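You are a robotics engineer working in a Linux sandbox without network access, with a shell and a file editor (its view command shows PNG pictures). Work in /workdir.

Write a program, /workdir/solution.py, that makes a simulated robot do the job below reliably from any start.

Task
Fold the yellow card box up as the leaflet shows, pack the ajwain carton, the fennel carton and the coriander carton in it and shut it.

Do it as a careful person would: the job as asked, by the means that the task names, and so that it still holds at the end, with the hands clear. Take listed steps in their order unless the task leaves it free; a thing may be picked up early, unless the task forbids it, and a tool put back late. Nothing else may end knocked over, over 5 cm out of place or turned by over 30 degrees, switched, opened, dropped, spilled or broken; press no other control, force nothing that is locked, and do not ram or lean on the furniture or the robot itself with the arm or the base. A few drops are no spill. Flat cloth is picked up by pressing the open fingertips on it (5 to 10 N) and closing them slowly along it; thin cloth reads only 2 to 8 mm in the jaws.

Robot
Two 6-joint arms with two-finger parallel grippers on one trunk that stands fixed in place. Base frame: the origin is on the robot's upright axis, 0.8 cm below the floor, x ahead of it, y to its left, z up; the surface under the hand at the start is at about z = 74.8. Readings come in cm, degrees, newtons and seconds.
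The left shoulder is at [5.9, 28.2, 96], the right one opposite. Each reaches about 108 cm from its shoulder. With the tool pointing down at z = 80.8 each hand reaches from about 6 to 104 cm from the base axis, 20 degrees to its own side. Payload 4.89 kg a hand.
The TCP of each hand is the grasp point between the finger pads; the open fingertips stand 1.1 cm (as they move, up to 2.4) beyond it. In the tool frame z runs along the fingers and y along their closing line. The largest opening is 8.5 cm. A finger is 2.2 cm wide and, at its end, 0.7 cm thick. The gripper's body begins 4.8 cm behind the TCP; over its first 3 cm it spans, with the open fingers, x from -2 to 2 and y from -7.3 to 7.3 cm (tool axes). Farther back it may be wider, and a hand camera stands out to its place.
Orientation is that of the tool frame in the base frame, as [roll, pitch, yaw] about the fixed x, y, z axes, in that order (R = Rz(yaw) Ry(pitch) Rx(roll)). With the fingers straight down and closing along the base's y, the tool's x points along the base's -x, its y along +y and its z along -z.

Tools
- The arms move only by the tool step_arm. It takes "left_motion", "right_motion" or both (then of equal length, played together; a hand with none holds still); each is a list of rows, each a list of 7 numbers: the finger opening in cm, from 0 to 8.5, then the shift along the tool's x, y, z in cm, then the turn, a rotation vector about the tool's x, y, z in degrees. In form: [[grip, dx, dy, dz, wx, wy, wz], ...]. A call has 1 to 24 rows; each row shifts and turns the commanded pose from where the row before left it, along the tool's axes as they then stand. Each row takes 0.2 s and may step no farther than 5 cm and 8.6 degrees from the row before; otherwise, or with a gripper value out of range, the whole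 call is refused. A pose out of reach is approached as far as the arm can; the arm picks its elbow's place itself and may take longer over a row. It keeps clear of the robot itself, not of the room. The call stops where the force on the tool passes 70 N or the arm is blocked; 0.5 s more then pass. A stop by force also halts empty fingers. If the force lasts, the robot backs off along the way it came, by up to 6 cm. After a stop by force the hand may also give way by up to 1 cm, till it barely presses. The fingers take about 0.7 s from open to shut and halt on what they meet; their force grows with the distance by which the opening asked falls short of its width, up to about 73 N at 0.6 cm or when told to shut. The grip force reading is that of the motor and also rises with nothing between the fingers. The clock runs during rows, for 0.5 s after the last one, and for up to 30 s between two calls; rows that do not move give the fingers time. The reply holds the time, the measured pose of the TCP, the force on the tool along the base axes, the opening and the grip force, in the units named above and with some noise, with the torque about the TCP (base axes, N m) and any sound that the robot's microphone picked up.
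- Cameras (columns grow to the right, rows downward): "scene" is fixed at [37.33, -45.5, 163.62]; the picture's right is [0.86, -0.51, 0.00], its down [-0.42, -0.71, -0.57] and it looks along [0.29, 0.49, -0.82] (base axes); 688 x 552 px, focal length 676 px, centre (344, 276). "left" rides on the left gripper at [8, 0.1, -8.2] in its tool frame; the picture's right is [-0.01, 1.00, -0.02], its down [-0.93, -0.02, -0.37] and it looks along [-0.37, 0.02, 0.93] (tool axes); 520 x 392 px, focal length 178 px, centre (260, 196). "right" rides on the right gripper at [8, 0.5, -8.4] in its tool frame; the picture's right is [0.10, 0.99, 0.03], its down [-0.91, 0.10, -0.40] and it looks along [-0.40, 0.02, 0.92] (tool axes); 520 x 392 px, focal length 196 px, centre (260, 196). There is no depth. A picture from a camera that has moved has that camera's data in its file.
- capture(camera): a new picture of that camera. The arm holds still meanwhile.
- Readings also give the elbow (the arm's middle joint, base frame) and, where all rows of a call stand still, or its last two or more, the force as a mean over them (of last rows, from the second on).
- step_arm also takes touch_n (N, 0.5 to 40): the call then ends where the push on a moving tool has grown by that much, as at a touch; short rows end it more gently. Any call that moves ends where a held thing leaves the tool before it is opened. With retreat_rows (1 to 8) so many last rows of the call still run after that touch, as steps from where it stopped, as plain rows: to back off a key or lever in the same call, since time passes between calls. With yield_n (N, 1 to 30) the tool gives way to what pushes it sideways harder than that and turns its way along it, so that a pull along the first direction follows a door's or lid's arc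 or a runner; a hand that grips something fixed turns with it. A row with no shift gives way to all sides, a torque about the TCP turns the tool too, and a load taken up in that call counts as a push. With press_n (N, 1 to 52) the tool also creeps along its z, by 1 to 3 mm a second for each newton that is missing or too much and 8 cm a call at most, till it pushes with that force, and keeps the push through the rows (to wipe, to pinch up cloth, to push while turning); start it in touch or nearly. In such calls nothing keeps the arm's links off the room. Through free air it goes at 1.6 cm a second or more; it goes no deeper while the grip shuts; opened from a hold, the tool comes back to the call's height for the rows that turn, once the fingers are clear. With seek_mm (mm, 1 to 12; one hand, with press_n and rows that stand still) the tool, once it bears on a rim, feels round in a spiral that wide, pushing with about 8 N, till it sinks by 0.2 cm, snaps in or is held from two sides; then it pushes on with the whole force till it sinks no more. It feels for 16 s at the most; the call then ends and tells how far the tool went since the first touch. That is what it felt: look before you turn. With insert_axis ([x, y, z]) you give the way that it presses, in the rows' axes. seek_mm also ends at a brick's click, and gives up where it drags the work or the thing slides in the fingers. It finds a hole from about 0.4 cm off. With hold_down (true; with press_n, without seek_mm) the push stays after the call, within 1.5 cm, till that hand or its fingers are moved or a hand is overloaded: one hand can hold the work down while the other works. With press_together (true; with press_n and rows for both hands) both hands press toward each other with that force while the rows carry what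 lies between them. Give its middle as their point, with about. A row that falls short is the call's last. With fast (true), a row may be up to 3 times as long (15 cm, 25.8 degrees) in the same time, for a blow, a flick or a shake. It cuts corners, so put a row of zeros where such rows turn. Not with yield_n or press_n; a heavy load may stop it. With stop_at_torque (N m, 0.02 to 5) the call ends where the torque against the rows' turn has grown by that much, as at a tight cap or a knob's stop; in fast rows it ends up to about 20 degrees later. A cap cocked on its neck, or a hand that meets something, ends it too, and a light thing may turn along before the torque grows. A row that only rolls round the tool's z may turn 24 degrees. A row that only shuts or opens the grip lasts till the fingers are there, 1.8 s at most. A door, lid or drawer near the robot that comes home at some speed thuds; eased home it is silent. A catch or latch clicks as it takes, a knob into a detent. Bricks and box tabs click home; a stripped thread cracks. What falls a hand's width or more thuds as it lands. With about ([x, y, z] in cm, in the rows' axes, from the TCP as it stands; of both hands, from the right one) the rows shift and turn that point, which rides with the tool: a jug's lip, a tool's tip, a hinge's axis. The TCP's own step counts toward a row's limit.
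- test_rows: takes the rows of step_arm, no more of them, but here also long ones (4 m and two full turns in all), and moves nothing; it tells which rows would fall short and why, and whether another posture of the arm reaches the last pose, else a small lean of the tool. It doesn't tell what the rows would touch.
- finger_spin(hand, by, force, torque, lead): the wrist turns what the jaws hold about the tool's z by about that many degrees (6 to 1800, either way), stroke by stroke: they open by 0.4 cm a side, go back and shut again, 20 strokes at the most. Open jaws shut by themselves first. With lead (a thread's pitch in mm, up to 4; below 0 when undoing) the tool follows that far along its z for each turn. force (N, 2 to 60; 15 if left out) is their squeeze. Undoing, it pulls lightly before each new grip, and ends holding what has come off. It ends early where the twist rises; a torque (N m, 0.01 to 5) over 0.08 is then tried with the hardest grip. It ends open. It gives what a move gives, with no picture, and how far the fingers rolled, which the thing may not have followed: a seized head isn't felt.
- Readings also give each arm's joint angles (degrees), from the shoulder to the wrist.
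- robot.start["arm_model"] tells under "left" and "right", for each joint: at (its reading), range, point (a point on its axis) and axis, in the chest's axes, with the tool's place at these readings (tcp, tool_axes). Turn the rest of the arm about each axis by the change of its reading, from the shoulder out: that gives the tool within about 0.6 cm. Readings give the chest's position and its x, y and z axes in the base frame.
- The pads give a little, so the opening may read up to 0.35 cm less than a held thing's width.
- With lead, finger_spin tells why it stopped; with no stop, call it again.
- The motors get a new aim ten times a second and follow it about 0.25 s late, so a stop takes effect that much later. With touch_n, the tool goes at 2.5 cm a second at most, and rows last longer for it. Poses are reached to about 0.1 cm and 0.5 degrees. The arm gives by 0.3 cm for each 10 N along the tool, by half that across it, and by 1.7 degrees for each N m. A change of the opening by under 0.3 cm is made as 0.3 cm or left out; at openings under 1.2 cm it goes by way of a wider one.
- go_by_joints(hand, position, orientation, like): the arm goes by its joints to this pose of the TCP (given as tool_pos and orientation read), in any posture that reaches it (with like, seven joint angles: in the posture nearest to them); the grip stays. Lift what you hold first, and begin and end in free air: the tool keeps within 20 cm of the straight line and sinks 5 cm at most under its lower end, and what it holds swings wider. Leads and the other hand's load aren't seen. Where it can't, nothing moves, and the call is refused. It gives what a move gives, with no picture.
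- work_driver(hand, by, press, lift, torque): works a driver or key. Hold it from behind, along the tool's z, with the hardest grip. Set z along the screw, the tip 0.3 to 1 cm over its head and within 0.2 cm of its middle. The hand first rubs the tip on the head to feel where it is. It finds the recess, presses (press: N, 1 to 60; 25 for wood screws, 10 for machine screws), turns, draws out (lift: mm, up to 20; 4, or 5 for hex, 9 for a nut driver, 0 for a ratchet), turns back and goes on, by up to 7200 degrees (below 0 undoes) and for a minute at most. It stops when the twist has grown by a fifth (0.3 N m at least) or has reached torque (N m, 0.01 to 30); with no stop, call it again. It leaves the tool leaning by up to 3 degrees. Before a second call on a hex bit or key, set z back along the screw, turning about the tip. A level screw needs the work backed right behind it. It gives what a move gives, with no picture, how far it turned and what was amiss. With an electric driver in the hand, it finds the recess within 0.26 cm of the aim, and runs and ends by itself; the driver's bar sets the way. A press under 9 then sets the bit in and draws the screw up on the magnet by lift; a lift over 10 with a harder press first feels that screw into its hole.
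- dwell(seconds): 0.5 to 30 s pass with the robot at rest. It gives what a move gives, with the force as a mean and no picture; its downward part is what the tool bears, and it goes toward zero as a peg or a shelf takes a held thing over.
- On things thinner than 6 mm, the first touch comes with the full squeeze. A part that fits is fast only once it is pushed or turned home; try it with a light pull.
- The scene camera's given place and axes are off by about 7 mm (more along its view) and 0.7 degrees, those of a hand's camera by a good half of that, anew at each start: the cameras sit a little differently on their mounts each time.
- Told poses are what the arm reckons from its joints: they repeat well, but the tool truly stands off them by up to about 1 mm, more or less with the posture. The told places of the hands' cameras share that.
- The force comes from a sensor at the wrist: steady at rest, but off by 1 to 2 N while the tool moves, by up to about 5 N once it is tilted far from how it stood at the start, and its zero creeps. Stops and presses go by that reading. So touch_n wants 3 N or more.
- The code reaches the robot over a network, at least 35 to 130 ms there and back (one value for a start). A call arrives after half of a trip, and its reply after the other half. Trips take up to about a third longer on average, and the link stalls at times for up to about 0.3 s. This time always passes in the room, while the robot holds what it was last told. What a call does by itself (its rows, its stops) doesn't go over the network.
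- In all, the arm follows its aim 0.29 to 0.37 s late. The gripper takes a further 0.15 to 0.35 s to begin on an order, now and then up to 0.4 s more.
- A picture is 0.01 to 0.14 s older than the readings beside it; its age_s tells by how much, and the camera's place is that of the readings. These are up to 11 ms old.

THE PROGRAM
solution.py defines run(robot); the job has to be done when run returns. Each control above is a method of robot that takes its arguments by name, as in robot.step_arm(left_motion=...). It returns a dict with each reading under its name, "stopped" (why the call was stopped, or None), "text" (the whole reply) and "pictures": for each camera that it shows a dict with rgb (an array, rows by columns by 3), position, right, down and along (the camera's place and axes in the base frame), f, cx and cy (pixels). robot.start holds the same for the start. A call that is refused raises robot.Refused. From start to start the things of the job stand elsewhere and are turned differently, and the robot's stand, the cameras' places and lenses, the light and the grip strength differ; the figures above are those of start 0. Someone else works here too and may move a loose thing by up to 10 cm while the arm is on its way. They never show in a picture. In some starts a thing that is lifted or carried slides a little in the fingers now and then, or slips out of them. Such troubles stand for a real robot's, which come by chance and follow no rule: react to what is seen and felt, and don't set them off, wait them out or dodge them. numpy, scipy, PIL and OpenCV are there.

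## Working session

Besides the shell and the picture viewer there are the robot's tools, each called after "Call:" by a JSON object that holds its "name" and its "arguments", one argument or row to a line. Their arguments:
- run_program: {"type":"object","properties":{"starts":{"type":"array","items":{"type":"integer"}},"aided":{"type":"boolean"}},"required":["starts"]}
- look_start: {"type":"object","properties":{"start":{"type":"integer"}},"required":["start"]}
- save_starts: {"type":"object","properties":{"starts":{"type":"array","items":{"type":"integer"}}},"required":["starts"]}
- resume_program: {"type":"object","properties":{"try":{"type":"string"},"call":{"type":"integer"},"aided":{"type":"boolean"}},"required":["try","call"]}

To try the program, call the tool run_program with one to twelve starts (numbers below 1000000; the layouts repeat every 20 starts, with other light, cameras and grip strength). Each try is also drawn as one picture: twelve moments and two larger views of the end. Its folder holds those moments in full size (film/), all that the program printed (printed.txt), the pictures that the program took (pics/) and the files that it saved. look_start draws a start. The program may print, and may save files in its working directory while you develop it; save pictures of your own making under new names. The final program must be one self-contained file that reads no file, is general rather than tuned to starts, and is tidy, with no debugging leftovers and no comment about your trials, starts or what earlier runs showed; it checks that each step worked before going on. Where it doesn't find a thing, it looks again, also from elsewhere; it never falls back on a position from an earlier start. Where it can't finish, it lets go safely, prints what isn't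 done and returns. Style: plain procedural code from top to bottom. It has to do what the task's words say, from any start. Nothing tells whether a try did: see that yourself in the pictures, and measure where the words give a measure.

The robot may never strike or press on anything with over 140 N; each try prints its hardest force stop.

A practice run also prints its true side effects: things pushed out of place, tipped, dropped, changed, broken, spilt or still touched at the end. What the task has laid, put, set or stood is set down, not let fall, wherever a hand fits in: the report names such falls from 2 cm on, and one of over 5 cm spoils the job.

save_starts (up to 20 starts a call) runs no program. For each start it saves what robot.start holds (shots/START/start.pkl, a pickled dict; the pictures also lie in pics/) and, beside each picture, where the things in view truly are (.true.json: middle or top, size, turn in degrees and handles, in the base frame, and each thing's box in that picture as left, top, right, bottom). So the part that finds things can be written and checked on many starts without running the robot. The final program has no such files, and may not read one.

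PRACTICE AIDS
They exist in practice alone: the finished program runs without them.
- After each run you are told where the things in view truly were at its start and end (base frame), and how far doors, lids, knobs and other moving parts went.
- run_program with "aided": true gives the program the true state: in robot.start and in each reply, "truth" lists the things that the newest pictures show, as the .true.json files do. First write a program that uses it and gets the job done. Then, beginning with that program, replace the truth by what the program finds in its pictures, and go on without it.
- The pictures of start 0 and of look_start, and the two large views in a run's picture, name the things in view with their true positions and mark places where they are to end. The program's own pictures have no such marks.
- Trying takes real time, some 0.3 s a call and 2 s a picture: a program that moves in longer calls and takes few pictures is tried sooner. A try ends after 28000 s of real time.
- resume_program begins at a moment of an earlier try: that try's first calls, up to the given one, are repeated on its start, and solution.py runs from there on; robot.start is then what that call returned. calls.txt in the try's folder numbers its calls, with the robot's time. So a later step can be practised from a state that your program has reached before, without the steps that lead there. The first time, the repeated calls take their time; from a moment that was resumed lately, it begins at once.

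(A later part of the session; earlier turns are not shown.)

View /workdir/v/a.png

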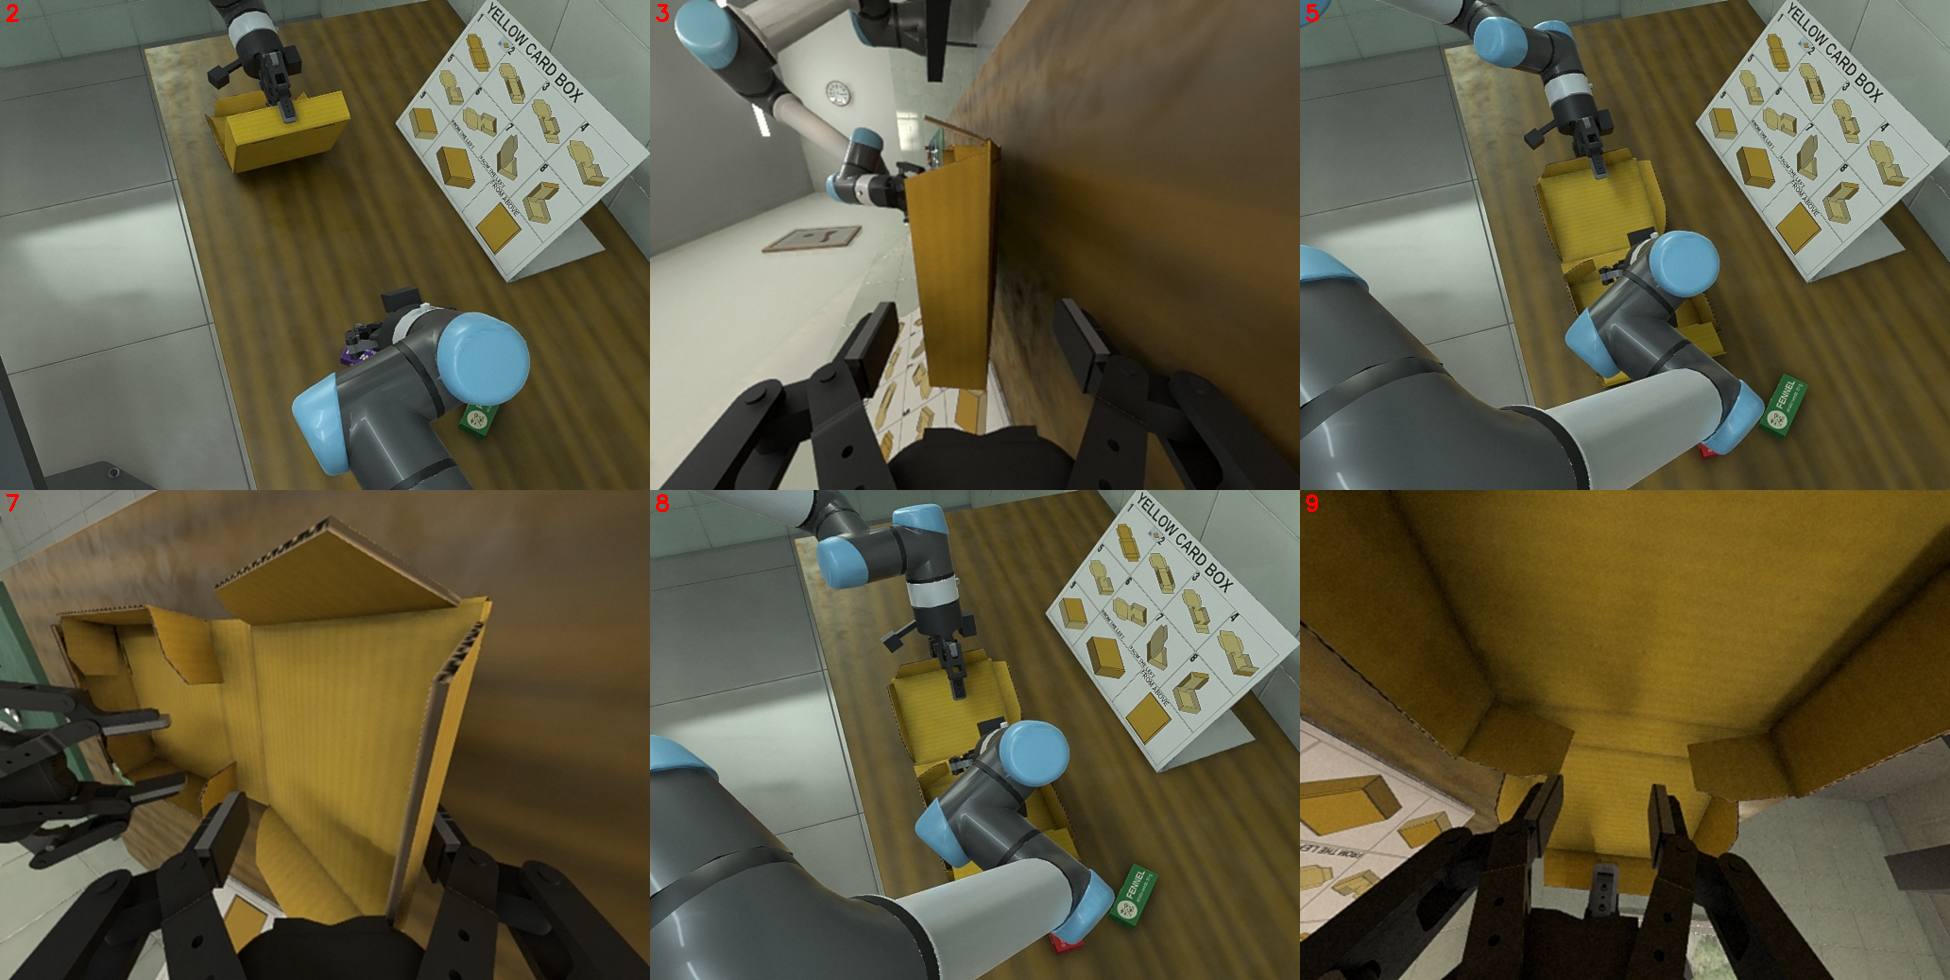

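```bash
cd /workdir && ls && cat dev/m.py && cat dev/dbg.py && cat dev/f.py && cat mk lg sh.py
```

```text
__pycache__
dev
lg
mk
pics
rect.py
runs
sh.py
shots
solution.py
start0
t.py
top.py
v
import re

import numpy as np
import cv2
from scipy.spatial.transform import Rotation

HANDS = ("left", "right")
DOWN = np.diag([-1.0, 1.0, -1.0])
UP = np.array([0.0, 0.0, 1.0])
S = {}


def vec(*v):
    return np.array(v, float)


def sind(a):
    return np.sin(np.radians(a))


def cosd(a):
    return np.cos(np.radians(a))


def rot(degrees):
    return Rotation.from_rotvec(np.radians(degrees)).as_matrix()


def turn_between(a, b):
    return np.degrees(Rotation.from_matrix(a.T @ b).as_rotvec())


def aim(spin, lean_x=0.0, lean_y=0.0):
    """Tool axes: fingers down, spun about the upright, the wrist leaning toward +x and +y."""
    return rot(vec(-lean_y, lean_x, 0)) @ rot(UP * spin) @ DOWN


def aim_of(axes):
    swing = np.cross(UP, -axes[:, 2])
    size = np.linalg.norm(swing)
    swing = swing / max(size, 1e-9) * np.degrees(np.arctan2(size, -axes[2, 2]))
    twist = rot(swing).T @ axes @ DOWN
    return vec(np.degrees(np.arctan2(twist[1, 0], twist[0, 0])), swing[1], -swing[0])


def tip_length(grip):
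    return np.interp(grip, [0, 1, 2, 3, 4, 5, 6, 7, 8.5], [2.37, 2.4, 2.38, 2.32, 2.22, 2.06, 1.86, 1.6, 1.07])


def measured(hand):
    r = S["reply"]
    return vec(*r[hand + "_tool_pos"]), Rotation.from_euler("xyz", r[hand + "_orientation"], degrees=True).as_matrix()


def force(hand):
    r = S["reply"]
    return vec(*r.get(hand + "_mean force", r[hand + "_ft_force"]))


def begin(robot):
    S.update(robot=robot, reply=robot.start)
    S["pose"] = {h: (*measured(h), float(np.clip(robot.start[h + "_opening"], 0, 8.5))) for h in HANDS}


def steps(start, waypoints, stride):
    out = []
    for end in waypoints:
        a, b = aim_of(start[1]), aim_of(end[1])
        n = int(max(1, np.ceil(np.linalg.norm(end[0] - start[0]) / stride - 1e-6), np.ceil(np.linalg.norm(b - a) / 8.4 - 1e-6)))
        while True:
            axes = [aim(*(a + (b - a) * k / n)) for k in range(n + 1)]
            if max(np.linalg.norm(turn_between(p, q)) for p, q in zip(axes, axes[1:])) < 8.55:
                break
            n += 1
        out += [(start[0] + (end[0] - start[0]) * k / n, axes[k], end[2]) for k in range(1, n + 1)]
        start = end
    return out


def move(paths, stride=4.8, **options):
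    """Takes the hands through their waypoints (TCP, axes, opening); returns why it stopped, if it did."""
    for _ in range(60):
        tracks = {h: steps(S["pose"][h], w, stride) for h, w in paths.items() if w}
        if not tracks:
            return None
        n = min(24, max(map(len, tracks.values())))
        rows = {}
        for h, track in tracks.items():
            track += [track[-1]] * (n - len(track))
            rows[h + "_motion"] = [[float(v) for v in (b[2], *(a[1].T @ (b[0] - a[0])), *turn_between(a[1], b[1]))]
                                   for a, b in zip([S["pose"][h]] + track, track[:n])]
        S["reply"] = S["robot"].step_arm(**rows, **options)
        sounds()  # DEV
        short = re.search(r"out of reach.*?row (\d+).*", S["reply"]["text"])
        stop = S["reply"]["stopped"]
        if short:
            n = int(short.group(1))
            log("SHORT", short.group(0))  # DEV
        for h, track in tracks.items():
            S["pose"][h] = track[n - 1]
        if stop:
            row = re.search(r"row (\d+)", stop)
            n = int(row.group(1)) - 1 if row else n - 1
            for h, track in tracks.items():
                S["pose"][h] = (*measured(h), track[n][2])
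            if "changed by as much" not in stop:
                log("STOP", stop[:70])  # DEV
            if "held thing left" not in stop:
                return stop
        if short:
            return short.group(0)
        paths = {h: track[n:] for h, track in tracks.items()}
    return "kept stopping"


def resync(hand):
    S["pose"][hand] = (*measured(hand), S["pose"][hand][2])


def world(p):
    return S["origin"] + S["axes"] @ vec(*p)


def local(p):
    return S["axes"].T @ (p - S["origin"])


def tip_pose(p, way, grip, finger=0):
    """The pose that puts the fingertips' middle (or the inner edge of finger +1 or -1) at p of the box frame."""
    axes = S["axes"] @ aim(*way)
    return world(p) - axes @ vec(0, finger * grip / 2, tip_length(grip)), axes, grip


def tip_now(hand, finger=0):
    p, axes = measured(hand)
    grip = max(0.0, S["reply"][hand + "_opening"])
    return local(p + axes @ vec(0, finger * grip / 2, tip_length(grip)))


def shifted(hand, by, grip=None):
    p, axes, g = S["pose"][hand]
    return p + S["axes"] @ vec(*by), axes, g if grip is None else grip


def hold_down(hand, newtons=22):
    p, axes, grip = S["pose"][hand]
    S["reply"] = S["robot"].step_arm(**{hand + "_motion": [[float(grip), 0, 0, 0, 0, 0, 0]] * 2}, press_n=newtons,
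                                     hold_down=True, insert_axis=[float(v) for v in axes.T @ -UP])
    resync(hand)


def lift(hand, by=9.0):
    move({hand: [shifted(hand, UP * by)]})
    resync(hand)

np.set_printoptions(suppress=True,linewidth=200,precision=2)
def log(*a):
    with open('log.txt','a') as f: print(*a,file=f)
def truth(r=None):
    r=r or S['reply']; t=r.get('truth',[])
    if isinstance(t,dict): t=t['things']
    return {x['name'].replace('yellow card box','').strip() or 'box':x for x in t}
def ang(r=None):
    T=truth(r); b=T.get('box')
    s=' '.join(f"{''.join(w[0] for w in k.split())}={v['now']:.0f}" for k,v in sorted(T.items()) if 'now' in v and abs(v['now'])>0.9)
    if b and 'origin' in S: s+=f" | {local(vec(*b['centre'])).round(1)} {b['yaw']:.0f}"+(f" TILT{b['tilt']}" if b['tilt'] else '')
    return s
def setbox(cap=True):
    T=truth(S['robot'].capture(camera='scene') if cap else None); b=T['box']
    M={'left side':(-9.15,0),'right side':(9.15,0),'front wall':(0,-8.65),'back wall':(0,8.65)}
    P=np.array([complex(*M[k]) for k in M if k in T]+[0]); Q=np.array([complex(*T[k]['pivot'][:2]) for k in M if k in T]+[complex(*b['centre'][:2])])
    a=np.angle(((Q-Q.mean())*np.conj(P-P.mean())).sum()); c=Q.mean()-P.mean()*np.exp(1j*a)
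    S['origin']=vec(c.real,c.imag,S['origin'][2] if 'origin' in S else (b['foot_top_z'][0]+b['centre'][2]-.15)/2); S['axes']=rot(UP*np.degrees(a))
def rep(tag,h='right',finger=0):
    log(f"{S['reply']['time']:.1f}",tag,h[0],tip_now(h,finger),f"g{S['reply'][h+'_opening']:.1f}",(S['axes'].T@force(h)).round(1),ang())
def shot(*cams):
    import json
    for c in cams:
        r=S['robot'].capture(camera=c); S['n']=S.get('n',0)+1
        import pickle
        pickle.dump({'pic':r['pictures'][c],'truth':truth(r),'reply':{k:v for k,v in S['reply'].items() if k not in('pictures','truth')},'cam':c},open(f"shot{S['n']:02d}_{c}.pkl",'wb'))

def sounds():
    s=[l for l in S['reply']['text'].split('\n') if not l.startswith(('left_','right_','chest','time','stop','left joints','right joints'))]
    if s: log('TEXT',s)

def edge_lift(hand, hinge, out, length, spin, angles, bite):
    grip, tilt = 7.5, 3.2
    way = (spin, tilt * out[0], tilt * out[1])
    finger = np.sign(aim(*way)[:, 1] @ out)
    pose = lambda r, z: tip_pose(hinge + out * r + UP * z, way, grip, finger)
    move({hand: [pose(length + 0.6, 8), pose(length + 0.6, 2), pose(length + 0.6, 0.5)]})
    move({hand: [pose(length + 0.6, -0.8)]}, 0.2, touch_n=3); rep('table',hand,finger)
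    z = tip_now(hand, finger)[2] - 0.15
    move({hand: [pose(length, z-0.05), pose(length - bite, z-0.08)]}, 0.3); rep('edge',hand,finger)
    r = (tip_now(hand, finger) - hinge) @ out - bite
    for part in ([[a] for a in angles] if length>20 else [angles]):
        move({hand: [pose(r * cosd(a), z + r * sind(a)) for a in part]}); rep('lift',hand,finger)

def fold_panel(hand, hinge, out, length, spin, top, aside=(0,0), wait=3):
    hinge, out = vec(*hinge, 0.15), vec(*out, 0)
    edge_lift(hand, hinge, out, length, spin, (0, 4, 10, 18, 27, 36, 45, 54, 62), .75)
    way_out = [shifted(hand, out*.8+UP), shifted(hand, out*2.3+UP)]
    hinge += vec(*aside, 0) + 0.15 * out
    grip, tilt = 4.0, 12
    way = (spin, tilt * out[0], tilt * out[1])
    finger = np.sign(aim(*way)[:, 1] @ out)
    pose = lambda r, z: tip_pose(hinge + out * r + UP * z, way, grip, finger)
    way_out += [pose(length+1.2, 3.6), pose(length+1.2, 2.8), pose(length+.9, 1.8), pose(length+.7, 0.6), pose(length+.2, 0.6)]
    arc = []
    for a in [*np.arange(28, top - 5, 10), top]:
        by_edge = vec(length * cosd(a) - 0.3, length * sind(a) - 1.2)
        by_face = (length - 1.1) * vec(cosd(a), sind(a)) + 0.15 * vec(sind(a), -cosd(a))
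        arc.append(pose(*(by_edge if a < 85 else by_face)))
    move({hand: way_out + arc[:3]}); rep('45',hand,finger)
    move({hand: arc[3:]}); rep('top',hand,finger)
    S['reply']=S['robot'].dwell(seconds=wait)
    back = [pose((length - 0.9) * cosd(a), (length - 0.9) * sind(a) + 0.15) for a in (top - 20, top - 40, top - 60)]
    move({hand: back + [pose(1.8, length), pose(1.8, 8)]}); rep('free',hand,finger)

def fold_ear(hand, sx, sy, spin, top, lean=8):
    hinge = vec(sx*9.15, sy*8.32, 0.15)
    def pose(a, h, grip):
        way = (spin + sx*sy*a, sx*lean, 0)
        p = hinge + rot(vec(0, sx*lean, 0)) @ vec(-sx*4.0*sind(a), sy*4.0*cosd(a), h)
        return tip_pose(p, way, grip)
    move({hand:[pose(0,8,4.5),pose(0,5,4.5),pose(0,2.2,4.5),pose(0,2.2,0.6)]}); rep('grip',hand)
    for a0,a1 in ((8,48),(56,96),(104,top)):
        move({hand:[pose(a,2.2,0.6) for a in np.linspace(a0,a1,6)]}); rep(a1,hand)
    move({hand:[pose(a,2.2,0.6) for a in np.linspace(top-8,80,8)]+[pose(80,2.2,3),pose(80,8,3)]}); rep('free',hand)

def take_hold(hand,p,way,grip=5,n=22):
    move({hand:[tip_pose((*p,9),way,grip),tip_pose((*p,2.5),way,grip),tip_pose((*p,1.2),way,grip)]})
    hold_down(hand,n); rep('hold',hand)
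#!/bin/bash
cd /workdir; cat dev/m.py dev/dbg.py dev/f.py dev/$1.py > solution.py; python3 -m py_compile solution.py
#!/bin/bash
date; d=$(ls -d /workdir/runs/* | tail -1); echo $d; grep -v "STOP.*changed by as much" $d/log.txt | cut -c1-220
import sys,glob,pickle,cv2,numpy as np
d=glob.glob(f'runs/{int(sys.argv[1]):03d}*')[0]
ims=[]
for n in sys.argv[2:]:
    f=glob.glob(f'{d}/shot{int(n):02d}_*.pkl')[0]
    im=pickle.load(open(f,'rb'))['pic']['rgb'][:,:,::-1]
    im=cv2.resize(im,(650,490),interpolation=cv2.INTER_CUBIC); cv2.putText(im,n,(5,20),0,.7,(0,0,255),2); ims.append(im)
k=min(3,len(ims)) if len(ims)!=4 else 2
while len(ims)%k: ims.append(ims[0]*0)
cv2.imwrite('v/a.png',np.vstack([np.hstack(ims[i:i+k]) for i in range(0,len(ims),k)]))
```

```bash
cd /workdir && for f in e5 e6 e7 e11 e13 e15 e17; do echo "#### $f"; cat dev/$f.py; done
```

```text
#### e5
def run(robot):
    begin(robot); setbox()
    move({'left':[tip_pose((-8,16,14),(-90,0,0),4)],'right':[tip_pose((0,-5,12),(90,0,-32),5)]})
    take_hold('right',(0,-1.5),(90,0,-32),5,42)
    shot('right')
    setbox(False)
    fold_panel('left',(-9.15,0),(-1,0),4.8,-90,150,(0,5.5))
    setbox(False)
    move({'left':[tip_pose((0,9,9),(-90,0,0),4)]})
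    shot('right')
    fold_panel('left',(9.15,0),(1,0),4.8,-90,150,(0,5.5))
    setbox(False)
    move({'left':[tip_pose((0,12,8),(-90,0,0),0)]})
    shot('right','left','scene')
    fold_ear('left',1,1,(-90,0,10),150)
    fold_ear('left',-1,1,(-90,0,10),150,1.2)
    shot('right','left','scene')
#### e6
def run(robot):
    begin(robot); setbox(); S['pose']['left']=(*S['pose']['left'][:2],4.0)
    hand='left'
    for sx,holds in ((1,(3,6,12)),(-1,(0,0,10))):
        hinge=vec(sx*9.15,5.5,.15); out=vec(sx,0,0); way=(-90,12*sx,0); finger = np.sign(aim(*way)[:, 1] @ out)
        pose = lambda a,r=3.7: tip_pose(hinge + out * (r*cosd(a)+.15*sind(a)) + UP * (r*sind(a)-.15*cosd(a)), way, 4, finger)
        move({hand:[pose(70,9),pose(55,5),pose(55)]})
        for t in holds:
            move({hand:[pose(a) for a in (75,95,115,130,141)]})
            if t: S['reply']=robot.dwell(seconds=t)
            rep(f'top{t}',hand,finger)
            move({hand:[pose(a) for a in (120,100,80,60)]}); rep('free',hand,finger)
        move({hand:[pose(70,9)]})
    setbox(False)
    fold_ear('left',-1,1,-90+180,140)
    fold_ear('left',1,1,-90,140)
    shot('right','left','scene')
#### e7
def run(robot):
    begin(robot); setbox()
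    lift('right'); resync('left')
    move({'right':[tip_pose((6,-12,10),(90,0,0),4.5)],'left':[tip_pose((0,4,10),(-90,0,32),5)]})
    take_hold('left',(0,2),(-90,0,32),5,30)
    setbox(False)
    fold_ear('right',1,-1,90,142)
    fold_ear('right',-1,-1,-90,142)
    move({'right':[tip_pose((0,-15,9),(0,0,0),7.5)]})
    shot('right','left','scene'); setbox(False)
    hand='right'; grip=7.5; tilt=3.2; length=10.1
    hinge, out = vec(0,-8.65, 0.15), vec(0,-1, 0)
    way = (0, tilt * out[0], tilt * out[1])
    finger = np.sign(aim(*way)[:, 1] @ out)
    pose = lambda r, z: tip_pose(hinge + out * r + UP * z, way, grip, finger)
    move({hand: [pose(length + 0.6, 8), pose(length + 0.6, 2), pose(length + 0.6, 0.5)]})
    move({hand: [pose(length + 0.6, -0.8)]}, 0.2, touch_n=3); rep('table',hand,finger)
    z = tip_now(hand, finger)[2] - 0.15
    move({hand: [pose(length, z-0.05), pose(length - 0.35, z-0.08)]}, 0.3); rep('edge',hand,finger)
    length = (tip_now(hand, finger) - hinge) @ out
    for a in (2,5,9,13,17,21,25,30,35,40,46,52):
        r=length-np.interp(a,[0,10,25,50],[.35,.4,.55,.6])
        move({hand: [pose(r * cosd(a), z + r * sind(a))]}); rep(a,hand,finger)
    shot('right','left','scene')
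    move({hand: [pose(8,9),pose(11,7)]}); rep('off',hand,finger)
#### e11
def sounds():
    s=[l for l in S['reply']['text'].split('\n') if not l.startswith(('left','right','chest','time'))]
    if s: log(s)
def corners(outer, inner, down):
    outer, inner = vec(*outer), vec(*inner)
    grip = float(np.linalg.norm(inner - outer))
    y = (inner - outer) / grip
    x = np.cross(y, down); x /= np.linalg.norm(x)
    axes = S["axes"] @ np.column_stack([x, y, np.cross(x, y)])
    return world((outer + inner) / 2) - axes @ vec(1.1, 0, tip_length(grip)), axes, min(grip,8.5)
def run(robot):
    begin(robot); setbox()
    hand='right'
    dr=lambda a:vec(-cosd(a),sind(a))
    def chain(fw,wt,iw,d): return vec(-8.65,.15)+4.8*dr(fw)+.7*dr(fw+wt)+d*dr(fw+wt+iw)
    po=lambda y,z,t=-12,g=5.5: tip_pose((0,y,z),(0,0,t),g,-1)
    up=[po(-8.65-10.1*cosd(a)+.3,10.1*sind(a)-1.05) for a in range(15,95,8)]
    arc=lambda c: po(-8.4+4.1*sind(c)-.15*cosd(c),4.95+4.1*cosd(c)+.15*sind(c))
    move({hand:[po(-20,7),po(-20,3),po(-19.6,0.95),po(-19,0.95)]+up+[arc(c) for c in (20,40,60,65)]}); rep('up',hand,-1)
    move({hand:[arc(c) for c in (45,25,0)]+[po(-11,8.7),po(-14,7.5),po(-16.5,7),po(-17,11)]}); rep('free',hand)
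    face=lambda fw,wt,iw,d=3.0: vec(-3.7,*(chain(fw,wt,iw,d)+.15*dr(fw+wt+iw-90)))
    down=vec(0,sind(20),-cosd(20))
    def both(c,x,dy=1.2,z=4.0,t=20): return corners((x,c[1]+dy,z),c,vec(0,sind(t),-cosd(t)))
    c=face(40,18,0)
    resync('left'); lift('left')
    way=(-90,0,32)
    move({hand:[both(c+[0,-2,4],-10.8,z=8,t=35),both(c+[0,-1,0],-10.8,t=35)],'left':[tip_pose((9.7,2.5,9),way,5),tip_pose((9.7,2.5,2.2),way,5)]}); rep('pre','left')
    move({'left':[tip_pose((9.15,2.5,2.2),way,3),tip_pose((9.15,2.5,2.2),way,0)]}); rep('gripped','left')
    hold_down('left',10); rep('held','left')
    shot('right','left')
    for fw,wt,iw,x in((50,20,0,-10.8),(65,22,2,-10.8),(80,25,5,-10.8),(81,25,5,-10),(82,26,5,-9.25),(88,30,9,-9.25),(89,37,13,-9.25),(88,50,13,-9.25),(87,62,13,-9.25),(87,74,13,-9.25),(87,84,13,-9.25)):
        c=face(fw,wt,iw); move({hand:[both(c,x,t=np.interp(fw,[45,80],[35,20]))]}); rep(f'{fw} {wt}',hand,1)
    shot('right','left')
    R=np.linalg.norm(c-vec(-9.25,c[1]+1.2,4.0))
    def swing(psi,el,tilt,R=R): return corners(c+R*vec(-cosd(psi)*cosd(el),-sind(psi)*cosd(el),sind(el)),c,vec(-sind(psi)*sind(tilt),cosd(psi)*sind(tilt),-cosd(tilt)))
    move({hand:[swing(-12,0,20),swing(-12,9,20)]}); rep('raised',hand,1)
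    move({hand:[swing(p,9,np.interp(p,[-12,90],[20,8])) for p in np.linspace(-5,90,13)]}); rep('spun',hand,1)
    lower=lambda fw,h=1.75: vec(-3.7,*(vec(-8.65,.15)+h*dr(fw)+.15*dr(fw-90)))
    move({hand:[swing(90,e,np.interp(e,[-32,9],[0,8])) for e in (1,-7,-15,-23,-31)]}); rep('lowered',hand,1)
    shot('right','left')
    for th in (100,107,115,125,135,145,155,165,172,180):
        wt=min(th-13,95-(th>160)*5); fw=88+2*(th>140)
        move({hand:[corners(lower(fw),face(fw,wt,th-wt),-UP)]}); rep(f"{th} {S['reply']['right_finger_force']}",hand,1); sounds()
        if th in(145,): shot('left')
        if np.linalg.norm(force(hand))>45: break
    else:
      for g in(.6,):
        move({hand:[shifted(hand,(0,0,0),g)]}); rep(f"{S['reply']['right_finger_force']}",hand,1); sounds()
    move({hand:[shifted(hand,(0,0,0),4),shifted(hand,(0,0,7),4)]}); rep('off')
    shot('left','right','scene')
#### e13
def sounds():
    s=[l for l in S['reply']['text'].split('\n') if not l.startswith(('left','right','chest','time'))]
    if s: log(s)
def corners(outer, inner, down):
    outer, inner = vec(*outer), vec(*inner)
    grip = float(np.linalg.norm(inner - outer))
    y = (inner - outer) / grip
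    x = np.cross(y, down); x /= np.linalg.norm(x)
    axes = S["axes"] @ np.column_stack([x, y, np.cross(x, y)])
    return world((outer + inner) / 2) - axes @ vec(1.1, 0, tip_length(grip)), axes, min(grip,8.5)
def run(robot):
    begin(robot); setbox()
    hand='right'
    dr=lambda a:vec(-cosd(a),sind(a))
    def chain(fw,wt,iw,d): return vec(-8.65,.15)+4.8*dr(fw)+.7*dr(fw+wt)+d*dr(fw+wt+iw)
    face=lambda fw,wt,iw,d=3.0: vec(-3.8,*(chain(fw,wt,iw,d)+.15*dr(fw+wt+iw-90)))
    def both(c,x,t,dy=1.2,z=4.0): return corners((x,c[1]+dy,z),c,vec(0,sind(t),-cosd(t)))
    for part in (((50,20,0,-10.8),(65,22,2,-10.8),(80,25,5,-10.8)),((81,25,5,-10),(82,26,5,-9.25)),((88,30,9,-9.25),(89,37,13,-9.25),(88,50,13,-9.25),(87,62,13,-9.25),(87,74,10,-9.25),(87,87,8,-9.25))):
        move({hand:[both(face(fw,wt,iw),x,np.interp(fw+wt+iw,[65,110,182],[35,20,-5]),z=min(4.0,face(fw,wt,iw)[2]-1.5)) for fw,wt,iw,x in part]}); rep(f'{part[-1]}',hand,1)
    c=face(87,87,8); log(c)
    def swing(psi,el,tilt,R): return corners(c+R*vec(-cosd(psi)*cosd(el),-sind(psi)*cosd(el),sind(el)),c,vec(-sind(psi)*sind(tilt),cosd(psi)*sind(tilt),-cosd(tilt)))
    move({hand:[swing(p,-15,np.interp(p,[-12,90],[-5,-3]),np.interp(p,[-12,20,45,90],[5.8,7.7,7.7,5.6])) for p in np.linspace(-5,45,7)]}); rep('half',hand,1)
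    move({hand:[swing(p,np.interp(p,[45,90],[-15,-25]),np.interp(p,[-12,90],[-5,-3]),np.interp(p,[-12,20,45,90],[5.8,7.7,7.7,5.6])) for p in np.linspace(51,90,7)]}); rep('spun',hand,1)
    def pinch(fw,wt,iw,d,lean):
        u=face(fw,wt,iw,d); dy=u[1]+8.85
        return corners(u-vec(0,dy,dy*np.tan(np.radians(lean))),u,-UP)
    for iw,d,lean in ((8,3,25),(16,3,25),(28,3.1,22),(38,3.3,17),(46,3.5,11),(52,3.7,5),(57,3.8,0)):
        move({hand:[pinch(90,96,iw,d,lean)]}); rep(f"{iw} {S['reply']['right_finger_force']}",hand,1)
    z=tip_now(hand)[2]
    for g in (2.35,2.0,1.65,1.3,.95,.6):
        move({hand:[corners((-3.8,-8.85+max(0,1-g)/2,z),(-3.8,-8.85+max(0,1-g)/2+g,z),-UP)]}); rep(f"{g} {S['reply']['right_finger_force']}",hand,1); sounds()
    shot('left','right')
    move({hand:[shifted(hand,(0,0,0),4),shifted(hand,(0,0,7),4)]}); rep('off')
    shot('left','right','scene')
#### e15
def run(robot):
    begin(robot); setbox()
    S['pose']['left']=(*S['pose']['left'][:2],0.)
    way=(0,0,0)
    move({'right':[tip_pose((0,-8.3,9),way,0),tip_pose((0,-8,6),way,0),tip_pose((0,-8,5),way,0),tip_pose((0,-8,3.9),way,0)]}); rep('press')
    move({'right':[tip_pose((0,-8,9),way,0)]}); rep('off')
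    resync('left')
    move({'left':[shifted('left',(0,0,0),4),shifted('left',(0,2,8),4),tip_pose((-8,30,16),(-90,0,0),7.5)],'right':[tip_pose((0,-8,12),(90,0,-28),3.5)]})
    take_hold('right',(0,20.5),(90,0,-28),3.5,42)
    shot('scene','right','left'); setbox(False); rep('h')
    fold_panel('left',(-8.7,23.5),(-1,0),4.0,-90,142,(0,2.5))
    move({'left':[tip_pose((0,30,9),(-90,0,0),4)]}); shot('left'); setbox(False)
    fold_panel('left',(8.7,23.5),(1,0),4.0,-90,142,(0,2.5))
    move({'left':[tip_pose((0,32,9),(0,0,0),4)]}); shot('left'); setbox(False)
    fold_panel('left',(0,29.78),(0,1),4.0,0,142,(0,0))
    move({'left':[tip_pose((0,35,14),(0,0,0),4)]})
    shot('scene','right','left'); rep('end')
#### e17
def run(robot):
    begin(robot); setbox()
    lift('right',12)
    def wall(p,g,h=1.8): return tip_pose(vec(0,8.65,.15-.1*(p>0))+rot(vec(-p,0,0))@vec(0,-16.95,h-.15),(0,0,p),g)
    move({'right':[tip_pose((0,-28,16),(90,0,-35),5)]})
    move({'left':[wall(0,4,12),wall(0,4),wall(0,.5)]})
    shot('right')
    move({'left':[wall(p,.5) for p in np.linspace(6,48,7)]}); rep('48','left')
    move({'left':[wall(p,.5) for p in np.linspace(55,93,6)]}); rep('93','left')
    S['reply']=robot.dwell(seconds=4); shot('scene'); rep('93','left')
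    move({'left':[wall(p,.5) for p in np.linspace(86,0,12)]}); rep('0','left')
    move({'left':[wall(0,4),wall(0,4,10),tip_pose((0,10,28),(0,0,30),8.4),tip_pose((0,32,24),(0,0,65),8.4),tip_pose((0,30,8),(0,0,76),8.4)]})
    way=(90,0,-35)
    setbox()
    move({'right':[tip_pose((0,-7.7,9),way,5),tip_pose((0,-7.7,6),way,5)]}); hold_down('right',20); shot('left','scene'); rep('hold')
    dr=lambda a:vec(cosd(a),sind(a))
    def two(bw,l,back=0):
        H=vec(8.65,.15); L=H+3.8*dr(bw)+.15*dr(bw-90); u=np.linspace(5,9,200)[:,None]
        U=H+4.8*dr(bw)+u*dr(bw+l)+.15*dr(bw+l-90); U=U[np.argmin(abs(np.linalg.norm(U-L,axis=1)-8.4))]; d=U-L
        return tip_pose((0,*((L+U)/2+[back,0])),(0,0,np.degrees(np.arctan2(d[1],-d[0]))),8.4)
    move({'left':[two(70,40,8),two(70,40,3),two(70,40)]}); rep('70','left')
    move({'left':[two(80,32),two(93,25)]}); shot('scene','right'); rep('92','left')
    for l in (30,34,38,42,46,50,55,60,65):
        move({'left':[two(93,l)]}); rep(l,'left')
        if np.linalg.norm(force('left'))>22: break
    shot('left','scene','right')
```

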